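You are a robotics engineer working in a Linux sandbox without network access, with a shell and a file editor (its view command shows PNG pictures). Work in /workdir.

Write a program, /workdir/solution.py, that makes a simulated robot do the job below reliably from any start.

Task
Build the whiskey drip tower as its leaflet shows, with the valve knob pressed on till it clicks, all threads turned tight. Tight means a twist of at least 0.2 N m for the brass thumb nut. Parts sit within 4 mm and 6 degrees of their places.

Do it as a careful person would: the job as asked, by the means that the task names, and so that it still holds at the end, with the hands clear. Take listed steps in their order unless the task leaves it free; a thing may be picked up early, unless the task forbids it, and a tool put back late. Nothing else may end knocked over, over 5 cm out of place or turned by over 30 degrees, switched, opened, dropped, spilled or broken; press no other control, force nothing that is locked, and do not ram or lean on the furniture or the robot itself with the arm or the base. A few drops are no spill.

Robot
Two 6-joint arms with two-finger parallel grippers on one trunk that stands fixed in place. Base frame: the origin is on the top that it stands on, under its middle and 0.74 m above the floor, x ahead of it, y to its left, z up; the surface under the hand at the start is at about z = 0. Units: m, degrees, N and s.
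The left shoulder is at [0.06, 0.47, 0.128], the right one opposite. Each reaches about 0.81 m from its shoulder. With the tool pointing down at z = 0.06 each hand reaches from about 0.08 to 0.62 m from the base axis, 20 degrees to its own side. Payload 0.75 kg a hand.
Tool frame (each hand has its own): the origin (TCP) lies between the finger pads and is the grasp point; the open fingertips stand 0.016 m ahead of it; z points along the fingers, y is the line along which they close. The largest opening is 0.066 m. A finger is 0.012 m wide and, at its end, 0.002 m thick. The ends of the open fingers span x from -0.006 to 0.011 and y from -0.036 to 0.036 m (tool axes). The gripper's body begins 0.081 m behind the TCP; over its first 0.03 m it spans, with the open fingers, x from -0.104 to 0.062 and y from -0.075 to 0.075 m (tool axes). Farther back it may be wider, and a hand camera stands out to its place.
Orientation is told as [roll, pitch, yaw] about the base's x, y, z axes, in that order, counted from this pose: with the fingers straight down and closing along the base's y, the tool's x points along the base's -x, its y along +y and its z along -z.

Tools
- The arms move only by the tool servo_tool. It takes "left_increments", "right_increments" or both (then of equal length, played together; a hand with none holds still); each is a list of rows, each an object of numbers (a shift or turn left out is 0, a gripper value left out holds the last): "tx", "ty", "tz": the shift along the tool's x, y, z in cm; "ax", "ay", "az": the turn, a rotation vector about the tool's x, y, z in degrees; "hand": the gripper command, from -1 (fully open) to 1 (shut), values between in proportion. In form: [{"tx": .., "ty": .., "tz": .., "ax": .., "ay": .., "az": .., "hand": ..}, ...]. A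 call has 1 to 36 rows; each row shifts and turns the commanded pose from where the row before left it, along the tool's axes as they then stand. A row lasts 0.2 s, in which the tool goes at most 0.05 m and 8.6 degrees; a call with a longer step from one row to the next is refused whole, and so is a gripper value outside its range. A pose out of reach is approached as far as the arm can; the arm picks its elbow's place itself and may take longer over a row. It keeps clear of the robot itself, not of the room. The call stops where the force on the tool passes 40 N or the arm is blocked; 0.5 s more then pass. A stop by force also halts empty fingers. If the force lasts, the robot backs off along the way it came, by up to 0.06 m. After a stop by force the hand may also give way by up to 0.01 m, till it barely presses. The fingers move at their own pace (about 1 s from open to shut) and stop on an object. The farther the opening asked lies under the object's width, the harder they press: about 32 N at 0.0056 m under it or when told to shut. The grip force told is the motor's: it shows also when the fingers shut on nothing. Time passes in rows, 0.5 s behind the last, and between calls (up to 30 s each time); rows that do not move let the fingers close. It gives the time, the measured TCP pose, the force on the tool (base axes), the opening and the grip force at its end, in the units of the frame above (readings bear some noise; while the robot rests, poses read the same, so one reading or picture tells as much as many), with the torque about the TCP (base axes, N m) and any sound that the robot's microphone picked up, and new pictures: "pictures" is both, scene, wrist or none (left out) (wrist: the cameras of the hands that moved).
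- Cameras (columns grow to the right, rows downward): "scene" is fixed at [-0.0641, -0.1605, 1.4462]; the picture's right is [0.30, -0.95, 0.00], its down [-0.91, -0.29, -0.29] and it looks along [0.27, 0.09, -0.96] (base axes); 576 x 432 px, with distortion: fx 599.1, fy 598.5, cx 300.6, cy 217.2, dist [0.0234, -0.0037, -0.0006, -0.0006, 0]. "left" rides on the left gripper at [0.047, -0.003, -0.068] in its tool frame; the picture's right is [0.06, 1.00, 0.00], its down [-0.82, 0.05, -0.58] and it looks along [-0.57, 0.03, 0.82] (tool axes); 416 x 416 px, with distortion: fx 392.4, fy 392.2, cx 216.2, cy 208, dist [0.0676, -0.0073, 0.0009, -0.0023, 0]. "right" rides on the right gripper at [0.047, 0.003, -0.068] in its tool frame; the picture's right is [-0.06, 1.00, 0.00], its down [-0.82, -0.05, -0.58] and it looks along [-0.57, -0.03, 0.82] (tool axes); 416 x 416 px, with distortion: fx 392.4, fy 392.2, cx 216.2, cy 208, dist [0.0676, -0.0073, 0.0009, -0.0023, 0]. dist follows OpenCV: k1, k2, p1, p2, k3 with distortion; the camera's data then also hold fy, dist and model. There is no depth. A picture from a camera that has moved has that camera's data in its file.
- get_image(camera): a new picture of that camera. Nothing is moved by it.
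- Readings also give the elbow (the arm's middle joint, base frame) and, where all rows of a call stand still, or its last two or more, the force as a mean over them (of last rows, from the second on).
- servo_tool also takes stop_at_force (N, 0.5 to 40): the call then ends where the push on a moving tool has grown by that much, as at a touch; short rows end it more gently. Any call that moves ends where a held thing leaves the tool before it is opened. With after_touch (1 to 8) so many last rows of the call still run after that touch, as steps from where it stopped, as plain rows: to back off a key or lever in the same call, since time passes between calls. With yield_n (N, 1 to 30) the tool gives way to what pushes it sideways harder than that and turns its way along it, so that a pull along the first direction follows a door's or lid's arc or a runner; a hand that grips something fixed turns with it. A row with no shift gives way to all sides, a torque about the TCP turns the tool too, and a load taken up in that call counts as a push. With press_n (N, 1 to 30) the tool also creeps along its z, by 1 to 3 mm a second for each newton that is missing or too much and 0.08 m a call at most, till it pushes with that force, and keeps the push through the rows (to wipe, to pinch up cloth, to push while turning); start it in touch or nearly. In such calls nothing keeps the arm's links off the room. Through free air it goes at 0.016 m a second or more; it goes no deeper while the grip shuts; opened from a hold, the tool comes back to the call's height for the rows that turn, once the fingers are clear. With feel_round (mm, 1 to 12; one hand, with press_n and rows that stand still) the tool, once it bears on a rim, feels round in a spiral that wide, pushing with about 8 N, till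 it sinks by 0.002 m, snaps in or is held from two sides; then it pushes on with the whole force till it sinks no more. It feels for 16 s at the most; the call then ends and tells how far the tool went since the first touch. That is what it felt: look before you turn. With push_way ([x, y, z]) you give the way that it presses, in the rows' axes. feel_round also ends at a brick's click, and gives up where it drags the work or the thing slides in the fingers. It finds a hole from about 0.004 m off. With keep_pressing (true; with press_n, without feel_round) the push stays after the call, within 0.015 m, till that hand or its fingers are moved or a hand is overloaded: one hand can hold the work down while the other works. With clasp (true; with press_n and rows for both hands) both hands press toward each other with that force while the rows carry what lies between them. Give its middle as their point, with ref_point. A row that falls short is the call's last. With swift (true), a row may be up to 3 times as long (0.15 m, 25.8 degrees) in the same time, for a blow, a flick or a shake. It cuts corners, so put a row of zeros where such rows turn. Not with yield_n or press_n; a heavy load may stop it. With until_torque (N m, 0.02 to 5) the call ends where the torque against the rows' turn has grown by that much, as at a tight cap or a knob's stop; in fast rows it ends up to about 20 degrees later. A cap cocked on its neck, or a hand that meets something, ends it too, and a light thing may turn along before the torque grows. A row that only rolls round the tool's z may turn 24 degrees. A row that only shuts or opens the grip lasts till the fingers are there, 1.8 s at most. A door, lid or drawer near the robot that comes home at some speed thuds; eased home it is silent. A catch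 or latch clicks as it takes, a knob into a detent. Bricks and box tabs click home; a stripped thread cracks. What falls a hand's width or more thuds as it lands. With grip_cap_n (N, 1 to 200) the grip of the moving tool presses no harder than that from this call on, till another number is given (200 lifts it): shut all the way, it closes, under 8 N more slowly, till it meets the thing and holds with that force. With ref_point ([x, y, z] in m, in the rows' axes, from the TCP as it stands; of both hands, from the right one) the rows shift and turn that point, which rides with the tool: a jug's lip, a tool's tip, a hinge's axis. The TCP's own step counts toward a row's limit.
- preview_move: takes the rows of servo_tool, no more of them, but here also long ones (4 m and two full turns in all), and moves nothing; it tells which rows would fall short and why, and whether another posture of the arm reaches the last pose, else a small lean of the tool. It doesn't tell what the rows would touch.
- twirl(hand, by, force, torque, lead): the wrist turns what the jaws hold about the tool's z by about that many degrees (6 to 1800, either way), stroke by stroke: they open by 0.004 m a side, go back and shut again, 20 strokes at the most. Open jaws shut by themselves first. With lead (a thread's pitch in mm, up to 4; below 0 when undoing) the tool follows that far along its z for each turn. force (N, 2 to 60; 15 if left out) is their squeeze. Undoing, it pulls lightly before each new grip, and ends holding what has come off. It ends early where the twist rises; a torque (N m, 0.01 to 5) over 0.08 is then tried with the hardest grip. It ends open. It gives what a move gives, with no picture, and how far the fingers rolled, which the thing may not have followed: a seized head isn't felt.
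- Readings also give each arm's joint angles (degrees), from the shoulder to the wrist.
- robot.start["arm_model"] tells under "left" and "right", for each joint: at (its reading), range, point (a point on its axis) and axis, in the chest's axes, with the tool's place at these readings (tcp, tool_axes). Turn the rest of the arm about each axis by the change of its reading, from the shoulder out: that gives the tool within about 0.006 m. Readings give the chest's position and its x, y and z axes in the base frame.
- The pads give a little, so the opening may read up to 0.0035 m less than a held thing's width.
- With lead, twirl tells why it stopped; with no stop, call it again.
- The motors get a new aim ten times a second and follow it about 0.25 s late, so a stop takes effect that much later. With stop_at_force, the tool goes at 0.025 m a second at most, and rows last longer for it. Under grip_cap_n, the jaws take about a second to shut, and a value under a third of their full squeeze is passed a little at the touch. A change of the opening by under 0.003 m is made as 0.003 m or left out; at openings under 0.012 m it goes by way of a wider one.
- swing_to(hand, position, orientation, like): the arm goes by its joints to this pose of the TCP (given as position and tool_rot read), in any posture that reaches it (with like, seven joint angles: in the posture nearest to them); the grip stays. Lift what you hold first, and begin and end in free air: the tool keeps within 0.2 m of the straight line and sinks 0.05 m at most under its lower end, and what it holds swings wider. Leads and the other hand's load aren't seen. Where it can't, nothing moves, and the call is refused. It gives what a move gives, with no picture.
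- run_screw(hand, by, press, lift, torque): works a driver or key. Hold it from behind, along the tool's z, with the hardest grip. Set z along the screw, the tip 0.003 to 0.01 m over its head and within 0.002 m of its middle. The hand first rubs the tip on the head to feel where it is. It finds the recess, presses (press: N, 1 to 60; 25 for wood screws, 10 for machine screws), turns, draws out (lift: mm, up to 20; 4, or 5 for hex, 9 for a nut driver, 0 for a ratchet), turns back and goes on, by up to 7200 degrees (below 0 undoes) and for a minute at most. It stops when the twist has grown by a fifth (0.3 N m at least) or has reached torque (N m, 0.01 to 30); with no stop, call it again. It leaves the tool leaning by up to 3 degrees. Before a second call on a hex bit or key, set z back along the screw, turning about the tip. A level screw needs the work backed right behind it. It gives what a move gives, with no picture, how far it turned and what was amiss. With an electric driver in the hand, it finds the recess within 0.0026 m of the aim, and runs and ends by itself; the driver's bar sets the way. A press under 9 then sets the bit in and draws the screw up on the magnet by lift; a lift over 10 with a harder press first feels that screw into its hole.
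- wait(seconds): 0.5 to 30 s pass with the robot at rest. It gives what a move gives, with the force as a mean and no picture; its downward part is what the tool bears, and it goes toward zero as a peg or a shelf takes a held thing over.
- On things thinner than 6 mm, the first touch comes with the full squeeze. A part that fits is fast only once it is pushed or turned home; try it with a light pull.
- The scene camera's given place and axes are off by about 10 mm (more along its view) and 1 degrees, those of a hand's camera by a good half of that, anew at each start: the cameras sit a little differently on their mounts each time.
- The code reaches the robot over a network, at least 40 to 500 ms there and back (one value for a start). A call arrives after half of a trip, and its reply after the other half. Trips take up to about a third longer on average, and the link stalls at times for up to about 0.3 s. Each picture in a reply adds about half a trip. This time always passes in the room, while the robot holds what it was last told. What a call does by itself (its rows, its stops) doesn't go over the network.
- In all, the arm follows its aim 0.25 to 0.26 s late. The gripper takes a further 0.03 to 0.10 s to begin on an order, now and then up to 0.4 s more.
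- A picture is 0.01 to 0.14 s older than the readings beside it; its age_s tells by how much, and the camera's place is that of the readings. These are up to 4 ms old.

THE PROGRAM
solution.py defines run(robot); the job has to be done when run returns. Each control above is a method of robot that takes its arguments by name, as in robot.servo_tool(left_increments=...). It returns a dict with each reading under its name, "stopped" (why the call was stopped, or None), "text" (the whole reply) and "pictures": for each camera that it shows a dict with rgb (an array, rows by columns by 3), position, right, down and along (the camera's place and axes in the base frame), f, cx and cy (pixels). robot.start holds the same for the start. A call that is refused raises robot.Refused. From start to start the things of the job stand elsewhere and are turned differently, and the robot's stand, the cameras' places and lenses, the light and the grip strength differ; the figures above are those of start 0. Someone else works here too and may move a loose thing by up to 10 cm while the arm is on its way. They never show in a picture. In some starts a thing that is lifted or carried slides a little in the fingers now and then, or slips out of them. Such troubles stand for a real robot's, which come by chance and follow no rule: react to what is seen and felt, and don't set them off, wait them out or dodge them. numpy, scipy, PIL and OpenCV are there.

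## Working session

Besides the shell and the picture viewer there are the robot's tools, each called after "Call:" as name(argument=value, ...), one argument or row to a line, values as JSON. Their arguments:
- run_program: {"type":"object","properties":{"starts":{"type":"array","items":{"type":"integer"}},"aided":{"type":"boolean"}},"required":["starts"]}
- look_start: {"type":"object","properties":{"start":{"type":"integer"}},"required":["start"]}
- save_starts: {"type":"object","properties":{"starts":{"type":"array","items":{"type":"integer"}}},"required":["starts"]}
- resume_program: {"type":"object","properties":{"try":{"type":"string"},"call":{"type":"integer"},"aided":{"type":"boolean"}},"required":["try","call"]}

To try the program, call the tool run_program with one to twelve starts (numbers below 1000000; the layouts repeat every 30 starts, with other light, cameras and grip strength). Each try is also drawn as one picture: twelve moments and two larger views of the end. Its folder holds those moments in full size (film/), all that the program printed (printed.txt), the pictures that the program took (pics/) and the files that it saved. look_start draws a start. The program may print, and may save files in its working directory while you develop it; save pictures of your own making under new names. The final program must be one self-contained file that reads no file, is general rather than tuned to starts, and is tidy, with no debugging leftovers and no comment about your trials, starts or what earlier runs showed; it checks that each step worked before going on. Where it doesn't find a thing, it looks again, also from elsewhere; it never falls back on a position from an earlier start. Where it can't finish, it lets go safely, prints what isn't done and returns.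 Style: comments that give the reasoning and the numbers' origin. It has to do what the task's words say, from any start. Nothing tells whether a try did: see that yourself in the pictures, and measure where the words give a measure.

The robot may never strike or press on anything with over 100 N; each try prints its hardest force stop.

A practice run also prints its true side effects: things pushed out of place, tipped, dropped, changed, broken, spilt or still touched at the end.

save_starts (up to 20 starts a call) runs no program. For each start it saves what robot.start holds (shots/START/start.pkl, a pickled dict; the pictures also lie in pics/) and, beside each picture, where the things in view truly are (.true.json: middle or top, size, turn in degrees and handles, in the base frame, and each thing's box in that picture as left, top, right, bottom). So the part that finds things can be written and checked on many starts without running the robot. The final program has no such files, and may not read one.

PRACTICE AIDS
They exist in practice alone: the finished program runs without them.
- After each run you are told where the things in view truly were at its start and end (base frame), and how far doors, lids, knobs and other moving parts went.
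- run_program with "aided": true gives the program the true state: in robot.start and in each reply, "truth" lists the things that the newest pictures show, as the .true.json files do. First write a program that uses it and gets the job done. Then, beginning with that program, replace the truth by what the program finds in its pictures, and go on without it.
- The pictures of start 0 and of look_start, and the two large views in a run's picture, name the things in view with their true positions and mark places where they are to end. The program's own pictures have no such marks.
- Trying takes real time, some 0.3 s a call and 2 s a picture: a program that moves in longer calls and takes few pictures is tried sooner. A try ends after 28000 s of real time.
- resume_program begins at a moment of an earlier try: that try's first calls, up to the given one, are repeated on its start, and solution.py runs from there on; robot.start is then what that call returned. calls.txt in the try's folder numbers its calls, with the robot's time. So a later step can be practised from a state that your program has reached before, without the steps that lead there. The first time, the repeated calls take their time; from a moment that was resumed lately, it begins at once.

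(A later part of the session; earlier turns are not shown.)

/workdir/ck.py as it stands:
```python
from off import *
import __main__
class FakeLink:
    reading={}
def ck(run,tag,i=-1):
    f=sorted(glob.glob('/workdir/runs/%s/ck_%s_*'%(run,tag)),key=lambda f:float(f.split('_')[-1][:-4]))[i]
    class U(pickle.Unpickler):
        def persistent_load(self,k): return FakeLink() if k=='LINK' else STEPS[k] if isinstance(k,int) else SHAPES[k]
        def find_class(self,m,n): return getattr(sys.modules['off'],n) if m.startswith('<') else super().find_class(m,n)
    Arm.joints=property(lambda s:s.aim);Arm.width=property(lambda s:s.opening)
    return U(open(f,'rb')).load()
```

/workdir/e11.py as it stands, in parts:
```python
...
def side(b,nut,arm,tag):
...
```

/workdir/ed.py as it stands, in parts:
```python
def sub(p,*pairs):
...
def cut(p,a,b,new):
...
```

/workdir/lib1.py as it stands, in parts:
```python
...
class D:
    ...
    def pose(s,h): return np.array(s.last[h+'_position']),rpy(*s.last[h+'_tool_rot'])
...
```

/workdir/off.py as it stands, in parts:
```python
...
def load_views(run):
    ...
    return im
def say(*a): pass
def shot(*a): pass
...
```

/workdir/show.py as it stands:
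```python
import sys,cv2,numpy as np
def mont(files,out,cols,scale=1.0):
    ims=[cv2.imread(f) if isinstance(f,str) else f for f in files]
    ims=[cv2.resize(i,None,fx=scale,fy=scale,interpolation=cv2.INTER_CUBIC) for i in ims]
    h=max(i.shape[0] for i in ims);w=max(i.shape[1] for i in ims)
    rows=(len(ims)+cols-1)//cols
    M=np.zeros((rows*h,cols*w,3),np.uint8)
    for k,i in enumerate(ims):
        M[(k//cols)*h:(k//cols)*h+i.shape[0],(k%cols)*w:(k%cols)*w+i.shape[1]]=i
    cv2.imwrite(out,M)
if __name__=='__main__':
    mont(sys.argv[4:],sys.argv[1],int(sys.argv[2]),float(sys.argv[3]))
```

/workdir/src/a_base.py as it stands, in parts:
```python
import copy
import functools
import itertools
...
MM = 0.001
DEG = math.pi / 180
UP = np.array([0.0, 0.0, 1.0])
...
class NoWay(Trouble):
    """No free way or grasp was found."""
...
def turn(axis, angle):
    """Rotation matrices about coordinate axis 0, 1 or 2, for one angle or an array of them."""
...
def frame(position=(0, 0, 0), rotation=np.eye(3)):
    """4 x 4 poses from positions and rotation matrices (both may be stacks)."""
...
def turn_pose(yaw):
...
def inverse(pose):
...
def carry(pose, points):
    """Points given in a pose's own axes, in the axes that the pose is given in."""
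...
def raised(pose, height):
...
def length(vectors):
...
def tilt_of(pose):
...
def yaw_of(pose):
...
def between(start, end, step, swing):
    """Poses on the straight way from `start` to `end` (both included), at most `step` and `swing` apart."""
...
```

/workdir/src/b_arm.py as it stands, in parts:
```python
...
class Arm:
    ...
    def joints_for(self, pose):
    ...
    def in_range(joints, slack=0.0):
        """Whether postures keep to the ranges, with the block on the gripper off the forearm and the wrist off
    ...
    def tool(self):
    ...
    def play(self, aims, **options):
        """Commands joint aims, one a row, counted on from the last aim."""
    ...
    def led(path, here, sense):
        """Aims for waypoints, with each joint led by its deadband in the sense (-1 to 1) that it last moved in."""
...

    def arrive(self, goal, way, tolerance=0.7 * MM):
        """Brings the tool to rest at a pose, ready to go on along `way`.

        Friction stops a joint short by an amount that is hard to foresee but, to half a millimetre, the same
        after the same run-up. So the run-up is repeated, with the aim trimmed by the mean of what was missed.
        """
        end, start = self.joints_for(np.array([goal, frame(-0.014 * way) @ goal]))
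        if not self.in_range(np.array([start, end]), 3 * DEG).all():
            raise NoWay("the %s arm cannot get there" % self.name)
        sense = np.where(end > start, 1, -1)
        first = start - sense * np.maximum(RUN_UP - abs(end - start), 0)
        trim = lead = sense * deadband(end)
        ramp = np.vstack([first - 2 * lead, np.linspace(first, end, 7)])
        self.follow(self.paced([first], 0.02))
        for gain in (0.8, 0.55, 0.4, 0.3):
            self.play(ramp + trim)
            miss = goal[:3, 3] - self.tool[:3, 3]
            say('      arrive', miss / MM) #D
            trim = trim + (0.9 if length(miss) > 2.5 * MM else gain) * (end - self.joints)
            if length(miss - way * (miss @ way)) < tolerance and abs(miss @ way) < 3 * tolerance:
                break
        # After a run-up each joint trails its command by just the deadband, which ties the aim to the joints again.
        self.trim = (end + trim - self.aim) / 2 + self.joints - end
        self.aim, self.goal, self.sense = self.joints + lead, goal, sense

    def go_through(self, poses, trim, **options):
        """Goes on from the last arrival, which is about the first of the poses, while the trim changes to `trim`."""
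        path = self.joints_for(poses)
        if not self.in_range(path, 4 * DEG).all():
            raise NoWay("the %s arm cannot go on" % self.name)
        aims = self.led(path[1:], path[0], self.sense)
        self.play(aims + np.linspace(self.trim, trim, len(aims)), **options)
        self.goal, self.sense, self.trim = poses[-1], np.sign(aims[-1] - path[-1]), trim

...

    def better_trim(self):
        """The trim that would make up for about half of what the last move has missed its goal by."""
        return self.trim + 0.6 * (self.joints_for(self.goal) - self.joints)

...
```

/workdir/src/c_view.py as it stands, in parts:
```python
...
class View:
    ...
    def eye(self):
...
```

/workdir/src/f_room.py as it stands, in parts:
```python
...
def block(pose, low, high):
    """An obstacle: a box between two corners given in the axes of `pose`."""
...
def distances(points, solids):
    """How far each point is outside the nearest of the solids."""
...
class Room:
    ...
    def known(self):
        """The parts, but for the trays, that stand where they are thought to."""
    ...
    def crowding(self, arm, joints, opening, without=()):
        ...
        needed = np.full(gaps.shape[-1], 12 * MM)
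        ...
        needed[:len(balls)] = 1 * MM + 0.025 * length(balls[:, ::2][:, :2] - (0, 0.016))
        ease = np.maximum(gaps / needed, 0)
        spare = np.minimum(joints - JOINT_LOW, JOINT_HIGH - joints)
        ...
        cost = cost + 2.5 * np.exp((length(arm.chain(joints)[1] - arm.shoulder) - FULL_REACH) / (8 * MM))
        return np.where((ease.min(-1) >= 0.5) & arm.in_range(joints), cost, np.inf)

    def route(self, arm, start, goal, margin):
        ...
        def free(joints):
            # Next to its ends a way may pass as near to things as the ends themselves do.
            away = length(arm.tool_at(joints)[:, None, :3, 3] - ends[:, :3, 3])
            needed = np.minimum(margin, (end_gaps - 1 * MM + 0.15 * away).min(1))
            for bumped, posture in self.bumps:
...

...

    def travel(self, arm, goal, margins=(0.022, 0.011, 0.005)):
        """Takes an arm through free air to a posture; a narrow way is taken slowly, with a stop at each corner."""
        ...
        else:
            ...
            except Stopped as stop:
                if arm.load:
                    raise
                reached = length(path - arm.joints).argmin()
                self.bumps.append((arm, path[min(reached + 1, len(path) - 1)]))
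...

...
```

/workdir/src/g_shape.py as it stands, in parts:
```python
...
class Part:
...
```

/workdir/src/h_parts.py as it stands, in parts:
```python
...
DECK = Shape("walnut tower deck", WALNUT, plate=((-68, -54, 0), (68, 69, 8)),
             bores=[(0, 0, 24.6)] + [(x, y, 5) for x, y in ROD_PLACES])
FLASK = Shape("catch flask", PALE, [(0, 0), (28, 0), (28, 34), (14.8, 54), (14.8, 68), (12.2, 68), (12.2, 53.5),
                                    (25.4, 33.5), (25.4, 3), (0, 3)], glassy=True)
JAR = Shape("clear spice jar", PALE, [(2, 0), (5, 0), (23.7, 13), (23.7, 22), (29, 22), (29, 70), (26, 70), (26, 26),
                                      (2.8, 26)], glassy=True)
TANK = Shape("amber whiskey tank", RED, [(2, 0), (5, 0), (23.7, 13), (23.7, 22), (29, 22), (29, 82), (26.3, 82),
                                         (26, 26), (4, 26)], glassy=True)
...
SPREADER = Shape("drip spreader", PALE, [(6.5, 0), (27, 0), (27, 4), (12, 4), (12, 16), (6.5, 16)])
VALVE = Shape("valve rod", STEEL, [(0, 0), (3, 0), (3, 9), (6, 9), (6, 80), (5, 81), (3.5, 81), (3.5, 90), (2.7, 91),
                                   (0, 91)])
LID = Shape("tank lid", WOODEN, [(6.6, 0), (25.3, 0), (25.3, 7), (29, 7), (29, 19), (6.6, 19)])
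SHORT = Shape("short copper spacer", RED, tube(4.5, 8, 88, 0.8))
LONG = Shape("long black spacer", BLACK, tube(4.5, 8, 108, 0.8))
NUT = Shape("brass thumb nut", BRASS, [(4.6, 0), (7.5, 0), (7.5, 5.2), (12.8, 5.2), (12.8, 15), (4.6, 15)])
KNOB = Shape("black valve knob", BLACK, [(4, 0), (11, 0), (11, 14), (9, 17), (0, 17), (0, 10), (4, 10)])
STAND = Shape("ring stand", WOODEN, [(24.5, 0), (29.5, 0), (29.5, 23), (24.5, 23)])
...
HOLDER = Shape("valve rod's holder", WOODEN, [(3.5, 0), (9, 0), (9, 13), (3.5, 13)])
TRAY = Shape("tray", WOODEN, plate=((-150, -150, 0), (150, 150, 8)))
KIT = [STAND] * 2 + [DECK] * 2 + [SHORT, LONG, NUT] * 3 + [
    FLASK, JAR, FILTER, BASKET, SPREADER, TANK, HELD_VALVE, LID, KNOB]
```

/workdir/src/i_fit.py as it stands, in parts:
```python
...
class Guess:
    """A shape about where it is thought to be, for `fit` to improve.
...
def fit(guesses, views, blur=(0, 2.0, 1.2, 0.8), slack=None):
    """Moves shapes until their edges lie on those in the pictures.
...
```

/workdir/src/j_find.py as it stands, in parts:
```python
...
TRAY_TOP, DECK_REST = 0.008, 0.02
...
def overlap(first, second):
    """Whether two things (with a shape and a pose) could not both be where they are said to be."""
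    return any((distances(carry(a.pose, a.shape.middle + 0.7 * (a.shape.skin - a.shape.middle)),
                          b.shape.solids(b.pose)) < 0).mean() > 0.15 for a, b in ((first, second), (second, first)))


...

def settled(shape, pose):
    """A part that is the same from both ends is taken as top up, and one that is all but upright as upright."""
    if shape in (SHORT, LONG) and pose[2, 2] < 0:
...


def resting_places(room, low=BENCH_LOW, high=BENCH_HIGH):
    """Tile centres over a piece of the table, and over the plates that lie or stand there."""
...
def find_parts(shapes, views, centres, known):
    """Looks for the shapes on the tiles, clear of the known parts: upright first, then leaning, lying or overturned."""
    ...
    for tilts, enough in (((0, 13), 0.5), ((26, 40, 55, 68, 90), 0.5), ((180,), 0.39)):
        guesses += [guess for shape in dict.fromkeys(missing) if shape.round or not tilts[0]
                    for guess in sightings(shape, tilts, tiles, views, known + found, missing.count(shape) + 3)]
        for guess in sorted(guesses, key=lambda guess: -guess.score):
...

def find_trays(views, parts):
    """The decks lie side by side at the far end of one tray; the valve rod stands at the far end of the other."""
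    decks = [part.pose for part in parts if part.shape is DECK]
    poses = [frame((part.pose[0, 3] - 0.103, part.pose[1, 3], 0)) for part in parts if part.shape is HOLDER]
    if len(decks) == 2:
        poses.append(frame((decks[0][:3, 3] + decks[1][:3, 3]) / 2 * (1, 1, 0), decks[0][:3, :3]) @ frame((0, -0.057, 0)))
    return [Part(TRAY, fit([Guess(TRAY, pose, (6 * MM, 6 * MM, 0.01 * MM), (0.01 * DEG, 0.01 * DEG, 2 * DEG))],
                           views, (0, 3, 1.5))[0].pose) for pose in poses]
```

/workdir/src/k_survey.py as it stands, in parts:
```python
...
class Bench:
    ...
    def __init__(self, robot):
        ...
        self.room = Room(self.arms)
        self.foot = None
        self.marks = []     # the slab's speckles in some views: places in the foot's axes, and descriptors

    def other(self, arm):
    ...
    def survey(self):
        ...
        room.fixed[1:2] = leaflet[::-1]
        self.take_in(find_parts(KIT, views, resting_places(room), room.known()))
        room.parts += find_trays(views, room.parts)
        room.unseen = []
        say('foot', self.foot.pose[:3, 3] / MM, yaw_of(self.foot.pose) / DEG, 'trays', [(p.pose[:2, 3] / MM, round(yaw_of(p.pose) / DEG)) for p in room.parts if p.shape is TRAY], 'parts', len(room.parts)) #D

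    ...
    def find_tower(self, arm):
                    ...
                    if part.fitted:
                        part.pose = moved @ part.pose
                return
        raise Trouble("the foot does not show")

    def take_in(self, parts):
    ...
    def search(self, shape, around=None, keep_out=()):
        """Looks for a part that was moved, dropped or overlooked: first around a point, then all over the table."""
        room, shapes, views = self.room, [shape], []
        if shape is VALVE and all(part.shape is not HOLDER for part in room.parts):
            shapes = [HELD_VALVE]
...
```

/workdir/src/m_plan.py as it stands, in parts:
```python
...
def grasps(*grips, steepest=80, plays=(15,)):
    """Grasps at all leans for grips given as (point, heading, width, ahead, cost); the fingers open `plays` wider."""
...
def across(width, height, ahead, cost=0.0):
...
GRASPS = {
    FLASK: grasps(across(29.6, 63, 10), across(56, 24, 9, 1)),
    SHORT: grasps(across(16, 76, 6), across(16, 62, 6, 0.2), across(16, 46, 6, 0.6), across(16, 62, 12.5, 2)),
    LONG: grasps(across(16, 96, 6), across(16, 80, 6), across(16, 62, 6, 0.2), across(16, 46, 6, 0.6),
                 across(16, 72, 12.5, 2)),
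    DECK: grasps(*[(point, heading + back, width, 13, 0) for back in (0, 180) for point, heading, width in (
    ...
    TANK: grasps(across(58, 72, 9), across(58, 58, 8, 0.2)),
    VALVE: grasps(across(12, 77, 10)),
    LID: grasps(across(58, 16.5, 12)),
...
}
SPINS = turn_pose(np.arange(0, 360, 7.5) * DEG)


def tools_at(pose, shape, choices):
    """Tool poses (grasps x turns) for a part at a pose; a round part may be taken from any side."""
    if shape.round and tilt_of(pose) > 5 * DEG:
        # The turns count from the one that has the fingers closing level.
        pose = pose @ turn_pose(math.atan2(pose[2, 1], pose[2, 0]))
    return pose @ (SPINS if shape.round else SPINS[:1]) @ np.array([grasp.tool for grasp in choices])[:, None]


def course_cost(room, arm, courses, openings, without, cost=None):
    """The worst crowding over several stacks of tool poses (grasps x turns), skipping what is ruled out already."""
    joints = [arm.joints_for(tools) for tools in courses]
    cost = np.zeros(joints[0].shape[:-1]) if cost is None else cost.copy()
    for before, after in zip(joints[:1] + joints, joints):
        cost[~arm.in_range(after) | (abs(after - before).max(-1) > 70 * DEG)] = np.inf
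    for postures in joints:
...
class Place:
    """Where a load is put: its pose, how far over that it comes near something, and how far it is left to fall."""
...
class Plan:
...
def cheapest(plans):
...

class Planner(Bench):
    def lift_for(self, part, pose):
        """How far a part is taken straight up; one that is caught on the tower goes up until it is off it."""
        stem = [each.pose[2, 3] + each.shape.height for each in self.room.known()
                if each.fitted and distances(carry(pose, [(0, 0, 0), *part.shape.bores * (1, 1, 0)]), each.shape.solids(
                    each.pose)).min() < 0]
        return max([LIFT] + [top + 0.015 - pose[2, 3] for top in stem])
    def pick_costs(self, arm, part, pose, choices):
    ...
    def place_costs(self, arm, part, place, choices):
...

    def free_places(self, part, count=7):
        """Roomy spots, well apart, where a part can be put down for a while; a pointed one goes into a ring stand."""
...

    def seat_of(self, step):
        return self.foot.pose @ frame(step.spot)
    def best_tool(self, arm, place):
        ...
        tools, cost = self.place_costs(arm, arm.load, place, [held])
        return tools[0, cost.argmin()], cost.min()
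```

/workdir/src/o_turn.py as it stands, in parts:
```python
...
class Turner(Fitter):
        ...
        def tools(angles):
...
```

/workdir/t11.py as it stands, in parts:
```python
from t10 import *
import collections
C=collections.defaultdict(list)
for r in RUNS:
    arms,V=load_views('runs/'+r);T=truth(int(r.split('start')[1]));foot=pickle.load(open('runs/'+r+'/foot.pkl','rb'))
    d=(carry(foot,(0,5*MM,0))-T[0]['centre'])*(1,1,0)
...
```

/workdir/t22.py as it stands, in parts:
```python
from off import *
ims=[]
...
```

```bash
cd /workdir; cp -r src src_bak4; cat ed.py; cat > p1.py <<'E'
from ed import *
# ---- arm
sub('src/b_arm.py','''        if not self.in_range(np.array([start, end]), 3 * DEG).all():
            raise NoWay("the %s arm cannot get there" % self.name)
''','''        if not self.in_range(np.array([start, end]), 3 * DEG).all() or abs(end - self.joints).max() > 40 * DEG:
            raise NoWay("the %s arm cannot get there" % self.name)
''')
sub('src/b_arm.py','''            miss = goal[:3, 3] - self.tool[:3, 3]
            say('      arrive''','''            miss = self.miss(goal)
            say('      arrive''')
sub('src/b_arm.py','''    def arrive(self, goal, way''','''    def miss(self, goal):
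        """How far the underside of the load, or else the TCP, is from where it would be with the tool at a pose."""
        point = self.hold[:3, 3] if self.load else np.zeros(3)
        return carry(goal, point) - carry(self.tool, point)

    def arrive(self, goal, way''')
cut('src/b_arm.py','    def go_through(self','    def better_trim','''    def edge_down(self, goal):
        """Like `arrive`, for a load that is on a rod and cannot be swung about: the run-up is straight up and down."""
        top = raised(goal, 9 * MM)
        for _ in range(4):
            self.go_through(np.vstack([between(self.goal, top, 6 * MM, DEG), between(top, goal, 2 * MM, DEG)[1:]]))
            miss = self.miss(goal)
            say('      edge', miss / MM, 'F', self.force) #D
            if length(miss * (1, 1, 0.3)) < 0.55 * MM:
                break
            self.trim = self.better_trim()

    def go_through(self, poses, trims=None, **options):
        """Goes on from the last arrival, which is about the first of the poses, with its trim or with one for each row."""
        path = self.joints_for(poses)
        if not self.in_range(path, 4 * DEG).all():
            raise NoWay("the %s arm cannot go on" % self.name)
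        aims = self.led(path[1:], path[0], self.sense)
        trims = [self.trim] if trims is None else trims
        self.play(aims + trims, **options)
        self.goal, self.sense, self.trim = poses[-1], np.sign(aims[-1] - path[-1]), trims[-1]

    def go_on(self, goal, step=0.008, **options):
        self.go_through(between(self.goal, goal, step, 5 * DEG), **options)
        say('      go_on', self.miss(goal) / MM, 'F', self.force) #D

''')
# ---- room
sub('src/f_room.py','ease = np.maximum(gaps / needed, 0)','ease = np.maximum(gaps / needed, -2)')
sub('src/f_room.py','''        return np.where((ease.min(-1) >= 0.5) & arm.in_range(joints), cost, np.inf)''',
'''        # The balls err on the large side, so a slight overlap is dear but not ruled out.
        return np.where((gaps > 0.5 * needed - 2 * MM).all(-1) & arm.in_range(joints), cost, np.inf)''')
sub('src/f_room.py','''(end_gaps - 1 * MM + 0.15 * away).min(1))''','''(end_gaps - 1 * MM + min(12 * margin - 0.03, 0.15) * away).min(1))''')
sub('src/f_room.py','''            # Next to its ends a way may pass as near to things as the ends themselves do.
''','''            # Next to its ends a way may pass as near to things as the ends themselves do; a narrow one, all along.
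''')
sub('src/f_room.py','margins=(0.022, 0.011, 0.005)','margins=(0.022, 0.011, 0.006, 0.003)')
sub('src/f_room.py','''                if arm.load:
                    raise
''','''                if arm.load and not arm.holding:
                    raise
''')
# ---- finding
sub('src/j_find.py','''    """Whether two things (with a shape and a pose) could not both be where they are said to be."""
''','''    """Whether two things (with a shape and a pose) could not both be where they are said to be."""
    if {first.shape, second.shape} in NESTING and max(tilt_of(first.pose), tilt_of(second.pose)) < 20 * DEG:
        return False
''')
sub('src/j_find.py','''        guesses += [guess for shape in dict.fromkeys(missing) if shape.round or not tilts[0]
''','''        guesses += [guess for shape in dict.fromkeys(missing) if shape not in (DECK, STAND) or not tilts[0]
''')
sub('src/j_find.py','''def settled(shape, pose):
''','''def ways_of_lying(shape, pose):
    """The poses that a stubby part could be taken for from afar: upright, overturned, and on its side."""
    if shape not in (NUT, KNOB, LID, SPREADER):
        return []
    rotations = [np.eye(3), turn(0, math.pi), *turn(2, np.arange(12) * 30 * DEG) @ turn(1, math.pi / 2)]
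    return list(frame(carry(pose, shape.middle), rotations) @ frame(-shape.middle))


def settled(shape, pose):
''')
sub('src/h_parts.py','''KIT = [''','''NESTING = [{STAND, JAR}, {STAND, TANK}, {HOLDER, VALVE}]
KIT = [''')
E
python3 p1.py; cat > t31.py <<'E'
from off import *
for run in sys.argv[1:]:
    arms,V=load_views('runs/'+run);V=[v for v in V if not v.tag]
    import ck as C
    b,_=C.ck(run,'done',0);room=b.room;room.parts=[b.foot];t=time.time()
    P=find_parts([STAND,STAND,JAR,TANK],V,resting_places(room),room.known())
    print(run,[(p.shape.name[:10],np.round(p.pose[:3,3]/MM).tolist(),round(tilt_of(p.pose)/DEG)) for p in P],round(time.time()-t))
E
sed -i 's/^def say(\*a): pass/def say(*a): LOUD and print(*a)\nLOUD=False/' off.py; sed -i 's/^from off import \*/from off import *\nimport off;off.LOUD=True/' t31.py; python3 t31.py 040_start64 040_start68 040_start60 040_start63
```

```text
def sub(p,*pairs):
    p='/workdir/'+p;s=open(p).read()
    for a,b in zip(pairs[::2],pairs[1::2]):
        assert s.count(a)==1,(p,s.count(a),a)
        s=s.replace(a,b)
    open(p,'w').write(s)
def cut(p,a,b,new):
    p='/workdir/'+p;s=open(p).read();i=s.index(a);j=s.index(b,i+1) if b else len(s)
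    open(p,'w').write(s[:i]+new+s[j:])Traceback (most recent call last):
  File "/workdir/t31.py", line 7, in <module>
    P=find_parts([STAND,STAND,JAR,TANK],V,resting_places(room),room.known())
  File "/workdir/src/j_find.py", line 149, in find_parts
    tiles = [(centre, views_of(views, centre + 0.025 * UP, 5)) for centre in centres]
                      ~~~~~~~~^^^^^^^^^^^^^^^^^^^^^^^^^^^^^^^
  File "/workdir/src/j_find.py", line 38, in views_of
    ways = unit(np.array([view.eye for view in views]) - point)
                ~~~~~~~~~~~~~~~~~~~~~~~~~~~~~~~~~~~~~~~^~~~~~~
ValueError: operands could not be broadcast together with shapes (0,) (3,) 
```

```bash
cd /workdir; cat > t31.py <<'E'
from ck import *
import off;off.LOUD=True
for run in sys.argv[1:]:
    b,_=ck(run,'done',0);room=b.room;room.parts=[b.foot];t=time.time()
    arms,V=load_views('runs/'+run);print(len(V),set(v.tag for v in V))
E
python3 t31.py 040_start64 040_start68 040_start60 040_start63 040_start61 040_start65 040_start73 040_start77 040_start62 040_start67 040_start69 040_start70; ls -la runs/040_start64/pics | head -5; ls runs/040_start64/pics | wc -l
```

```text
5 {'search clear spice jar 772'}
10 {'search stem filter 898', 'search brass thumb nut 3444'}
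154 {'search clear spice jar 1144', 'search clear spice jar 1502', 'search clear spice jar 1438'}
25 {'search catch flask 337', 'search spice basket 1371', 'search spice basket 1148'}
46 {''}
46 {''}
46 {''}
46 {''}
45 {'search spice basket 1285', 'search black valve knob 4668'}
40 {'search brass thumb nut 2973'}
360 {'search walnut tower deck 1097', 'search walnut tower deck 1668', 'search walnut tower deck 1956', 'search walnut tower deck 1384', 'search walnut tower deck 2242'}
5 {'search clear spice jar 855'}
total 24148
drwxr-xr-x 2 agent agent  12288 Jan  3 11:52 .
drwxr-xr-x 5 agent agent   4096 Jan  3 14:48 ..
-rw-r--r-- 1 agent agent    277 Jan  1  1970 000_left.json
-rw-r--r-- 1 agent agent 288147 Jan  1  1970 000_left.png
190
```

```bash
cd /workdir; cat > t31.py <<'E'
from ck import *
import off;off.LOUD=True
for run in ('040_start60','040_start64','040_start65'):
    b,_=ck(run,'done',0);room=b.room;t=time.time()
    arms,V=load_views('runs/'+run);V=V[:5] if run[-2:]=='60' else V
    room.parts=[p for p in room.parts if p.shape not in(JAR,STAND,TANK)]
    lim=() if run[-2:]=='65' else (np.array([.25,-.42]),np.array([.55,-.05]))
    print(run);P=find_parts([STAND,STAND,JAR]+[TANK]*(not lim),V,resting_places(room,*lim),room.known())
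E
python3 t31.py
```

```text
040_start60
   found ring stand [ 393.8  -172.04    6.01] tilt 5 score 0.71
   found clear spice jar [ 393.58 -280.72   16.79] tilt 16 score 0.56
   found ring stand [ 309.16 -391.59    8.59] tilt 14 score 0.45
040_start64
   found ring stand [ 387.45 -166.27   -4.89] tilt 7 score 0.63
   found clear spice jar [ 385.32 -267.87    6.11] tilt 2 score 0.58
040_start65
   found ring stand [ 391.78 -272.06    7.55] tilt 2 score 0.71
   found ring stand [ 391.63 -171.66    7.9 ] tilt 0 score 0.71
   found clear spice jar [229.13  44.48  -0.22] tilt 0 score 0.61
   found amber whiskey tank [ 566.55 -352.55   -1.01] tilt 1 score 0.52
```

```bash
cd /workdir; cat > t31.py <<'E'
from ck import *
for run in sorted(glob.glob('runs/040*')):
    b,_=ck(run[5:],'done',0);T=[p for p in b.room.parts if p.shape is TRAY][0]
    print(run[-2:],[(p.shape.name[-6:],np.round(carry(inverse(T.pose),p.pose[:3,3])/MM,1).tolist()) for p in b.room.parts if p.shape in(STAND,HOLDER)])
E
python3 t31.py
```

```text
60 [(' stand', [0.4, 0.2, 8.0]), (' stand', [0.1, 100.3, 8.2]), ('holder', [100.3, 0.3, 7.3])]
61 [(' stand', [0.5, -0.2, 7.3]), (' stand', [0.5, 100.5, 7.9]), ('holder', [100.2, 0.9, 6.9])]
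62 [(' stand', [-0.2, 100.5, 8.3]), (' stand', [-0.1, 0.4, 7.9]), ('holder', [99.5, 0.8, 7.2])]
63 [(' stand', [-0.1, 100.4, 8.1]), (' stand', [-0.3, 0.5, 7.8]), ('holder', [99.8, 0.6, 7.4])]
64 [(' stand', [-0.1, 0.5, 8.0]), ('holder', [100.2, 0.3, 7.3]), (' stand', [318.0, -167.7, 23.3])]
65 [(' stand', [0.2, 100.3, 8.0]), (' stand', [0.7, 0.1, 7.5]), ('holder', [100.2, 0.8, 7.0])]
67 [(' stand', [0.0, 0.5, 8.2]), (' stand', [0.0, 100.5, 8.3]), ('holder', [100.1, 0.3, 7.3])]
68 [(' stand', [0.4, 0.7, 8.0]), ('holder', [100.2, 0.8, 7.0]), (' stand', [118.8, 599.5, 25.3])]
69 [(' stand', [-0.2, 100.4, 8.1]), (' stand', [0.2, 0.2, 7.3]), ('holder', [100.4, 0.2, 6.4])]
70 [(' stand', [1.1, -0.7, 7.0]), (' stand', [-0.3, 100.6, 8.3]), ('holder', [99.9, 0.4, 7.0])]
73 [(' stand', [-0.6, 0.7, 8.1]), (' stand', [-0.3, 100.3, 8.3]), ('holder', [99.8, 0.2, 6.8])]
77 [(' stand', [0.2, 100.4, 8.2]), (' stand', [0.2, 0.4, 7.7]), ('holder', [100.0, 0.7, 7.5])]
```

```bash
cd /workdir; cat > p2.py <<'E'
from ed import *
cut('src/j_find.py','def find_trays',None,'''def find_trays(views, parts):
    """The two trays and the ring stands, which may be hidden by what stands in them.

    The decks lie side by side at the far end of one tray. On the other, the valve rod's holder is fixed 0.1 m behind
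    the middle, one ring stand in the middle and one 0.1 m to the left of it.
    """
    def tray_near(pose):
        guess = Guess(TRAY, pose, (6 * MM, 6 * MM, 0.01 * MM), (0.01 * DEG, 0.01 * DEG, 2 * DEG))
        return Part(TRAY, fit([guess], views, (0, 3, 1.5))[0].pose)

    found = [tray_near(frame((part.pose[0, 3] - 0.1, part.pose[1, 3], 0))) for part in parts if part.shape is HOLDER]
    found += [Part(STAND, tray.pose @ frame((0, left, TRAY_TOP))) for tray in found for left in (0, 0.1)]
    decks = [part.pose for part in parts if part.shape is DECK]
    if len(decks) == 2:
        middle = (decks[0][:3, 3] + decks[1][:3, 3]) / 2 * (1, 1, 0)
        found.append(tray_near(frame(middle, decks[0][:3, :3]) @ frame((0, -0.057, 0))))
    return found
''')
sub('src/k_survey.py','''        self.take_in(find_parts(KIT, views, resting_places(room), room.known()))
        room.parts += find_trays(views, room.parts)
        room.unseen = []
''','''        # The stands are looked for only so that they are not taken for something else.
        found = find_parts(KIT + [STAND] * 2, views, resting_places(room), room.known())
        self.take_in([part for part in found if part.shape is not STAND])
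        # A part that was overlooked could be run into long before its turn comes.
        for shape in (collections.Counter(KIT) - collections.Counter(part.shape for part in found)).elements():
            with contextlib.suppress(Trouble):
                self.take_in(self.search(shape))
        room.parts += find_trays(views, room.parts)
        room.unseen = []
''','''        shapes, views = [shape], []
''' if 0 else '''        room, shapes, views = self.room, [shape], []
        if shape is VALVE''','''        room, shapes, views = self.room, [shape], []
        if shape is VALVE''')
sub('src/h_parts.py','''KIT = [STAND] * 2 + [DECK] * 2 + [SHORT, LONG, NUT] * 3 + [
    FLASK,''','''KIT = [DECK] * 2 + [SHORT, LONG, NUT] * 3 + [FLASK,''')
sub('src/a_base.py','import copy\n','import collections\nimport contextlib\nimport copy\n')
sub('src/k_survey.py','''        self.foot = None
''','''        self.foot = None
        self.shaken = False     # whether the tower may have been pushed since it was last found
''','''                        part.pose = moved @ part.pose
                return
''','''                        part.pose = moved @ part.pose
                self.shaken = False
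                return
''')
# ---- planning
sub('src/m_plan.py','''    VALVE: grasps(across(12, 77, 10)),''','''    VALVE: grasps(across(12, 77, 10), across(12, 79, 13, 2)),''',
'''SPINS = turn_pose(np.arange(0, 360, 7.5) * DEG)
''','''SPINS = turn_pose(np.arange(0, 360, 7.5) * DEG)


def overturned(part):
    return part.shape.round and tilt_of(part.pose) > 125 * DEG


def grasps_for(part):
    """A part that has landed upside down is taken by its widest piece, only to be laid on its side."""
    if not overturned(part):
        return GRASPS[part.shape]
    _, radius, bottom, top = max(part.shape.bands, key=lambda band: (band[1], band[3] - band[2]))
    choices = grasps(across(2 * radius / MM, max((part.shape.height - (bottom + top) / 2) / MM, 10.5), 10.5))
    for grasp in choices:
        grasp.tool = frame(2 * part.shape.middle, turn(0, math.pi)) @ grasp.tool
    return choices
''')
cut('src/m_plan.py','    def free_places','    def seat_of','''    def lays(self, part):
        """The poses, over a spot, in which a part may be put down for a while."""
        shape = part.shape
        if not shape.round:
            return turn_pose(yaw_of(self.foot.pose) + np.arange(4) * math.pi / 2)
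        if shape is not VALVE and not overturned(part):
            return np.eye(4)[None]
        # A flat part cannot lie on its side, so it is let go leaning to the way that it is to fall.
        tipped = frame(rotation=turn(1, (72 if shape.radius > 1.4 * shape.height else 90) * DEG)) @ frame(-shape.middle)
        return turn_pose(np.arange(6) * 60 * DEG) @ raised(tipped, -carry(tipped, shape.skin)[:, 2].min())

    def free_places(self, part, count=7):
        """Roomy spots, well apart, where a part can be put down for a while; a pointed one may go into a ring stand."""
        others = [each for each in self.room.parts if not each.astray and all(each is not arm.load for arm in self.arms)]
        places, lays = [], self.lays(part)
        if part.shape in (JAR, TANK) and not overturned(part):
            places = [Place(raised(stand.pose, 1.4 * MM), 0.022) for stand in others if stand.shape is STAND and all(
                length((each.middle - stand.middle)[:2]) > 0.057 for each in others if each.shape.round and each is not stand)]
        spots = np.array([(x, y, 0) for x in np.arange(0.1, 0.6, 0.02) for y in np.arange(-0.45, 0.46, 0.02)])
        trays = [block(tray.pose, (-0.15, -0.15, -1), (0.15, 0.15, 1)) for tray in others if tray.shape is TRAY]
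        off_trays = distances(spots, trays)
        spots[off_trays < 0, 2] = TRAY_TOP
        solids = self.room.fixed[1:] + self.room.pegs + [solid for each in others if each.shape is not TRAY
                                                         for solid in each.shape.solids(each.pose)]
        radius = max(part.shape.radius, length(carry(lays[0], part.shape.skin)[:, :2]).max())
        room = distances(spots + np.array([0.012, 0.06])[:, None, None] * UP, solids).min(0) - radius
        worth = np.minimum(room, 0.07) - 0.05 * length(spots - (0.28, 0, 0))
        worth[(room < 0.015) | ((off_trays > -0.6 * radius) & (off_trays < radius + 0.012))] = -1
        for _ in range(count if len(lays) == 1 else 4):
            spot = spots[worth.argmax()]
            places += [Place(frame(spot) @ lay) for lay in lays if worth.max() > -1]
            worth[length(spots - spot) < 0.1] = -1
        return places

    def picks(self, part, pose, choices):
        """For each arm, the cost of each grasp on a part at a pose."""
        return {arm: self.pick_costs(arm, part, pose, choices)[1].min(1) for arm in self.arms}

    def endings(self, part, place, choices):
        return {arm: self.place_costs(arm, part, place, choices)[1].min(1) for arm in self.arms}

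    def plan_with(self, part, place, choices, picks, endings, extra=0.0):
        """The best arm and grasp; those like the ones that have failed at this step are shunned."""
        costs = {arm: picks[arm] + endings[arm] + extra + [grasp.cost + sum(
            4 * math.exp(-((plan.grasp.lean - grasp.lean) / 15) ** 2) for plan in self.failed if plan.arm is arm)
            for grasp in choices] for arm in self.arms}
        return cheapest(Plan(cost.min(), part, arm, choices[cost.argmin()], place) for arm, cost in costs.items())

    def plan_aside(self, part):
        """The best way to move a part to a free spot."""
        choices = grasps_for(part)
        picks = self.picks(part, part.pose, choices)
        return cheapest(self.plan_with(part, spot, choices, picks, self.endings(part, spot, choices))
                        for spot in self.free_places(part))

    def choose(self, step):
        """The best first move toward a step: to the seat, or to a spot from which the part can be taken better."""
        loose = [part for part in self.room.parts if part.shape is step.shape and not part.fitted]
        choices, spots, best = GRASPS[step.shape], None, Plan()
        starts = {part: self.picks(part, part.pose, choices) for part in loose if not overturned(part)}
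        # Letting a part slide down the last piece counts against a plan, as does putting it down in between.
        for fall, penalty in ((step.fall, 0), (0.012, 2), (0.03, 6), (0.06, 14)):
            if not starts or best.cost < penalty + 2 or penalty and not step.fall < fall < min(step.gates) - 0.008:
                continue
            seat, first = Place(self.seat_of(step), step.clear, fall, final=True), next(iter(starts))
            ending = self.endings(first, seat, choices)
            best = cheapest([best] + [self.plan_with(part, seat, choices, picks, ending, penalty)
                                      for part, picks in starts.items()])
            if best.cost > min(cost.min() for cost in ending.values()) + penalty + 4:
                spots = spots or [(spot, self.picks(first, spot.pose, choices), self.endings(first, spot, choices))
                                  for spot in self.free_places(first)]
                for spot, again, setting in spots:
                    onward = self.plan_with(first, seat, choices, again, ending, penalty + 1).cost
                    best = cheapest([best] + [self.plan_with(part, spot, choices, picks, setting, onward)
                                              for part, picks in starts.items()])
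        if not np.isfinite(best.cost):
            best = cheapest(self.plan_aside(part) for part in loose if overturned(part))
        if not np.isfinite(best.cost):
            raise NoWay("no grasp suits the %s" % step.shape.name)
        return best

    def hemmed_in(self, part, steps):
        """A plan to move a part away, if it would be hard to take once the given steps are done."""
        choices = grasps_for(part)
        self.room.unseen = [solid for step in steps for solid in step.shape.solids(self.seat_of(step))]
        later = min((cost + [grasp.cost for grasp in choices]).min() for cost in self.picks(part, part.pose, choices).values())
        self.room.unseen = []
        plan = self.plan_aside(part) if later > 7 else Plan()
        return plan if plan.cost < later - 2 else None

''')
sub('src/m_plan.py','''class Planner(Bench):
''','''class Planner(Bench):
    def __init__(self, robot):
        super().__init__(robot)
        self.failed = []    # the plans that went wrong at the present step

''','''        return tools[0, cost.argmin()], cost.min()''','''        # Of the turns that a round load allows, one near the present posture is preferred.
        best = np.argmin(cost + 0.3 * np.nan_to_num(abs(arm.joints_for(tools) - arm.joints).max(-1)))
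        return tools[0, best], cost[0, best]''')
E
python3 p2.py
```

```text
(no output)
```

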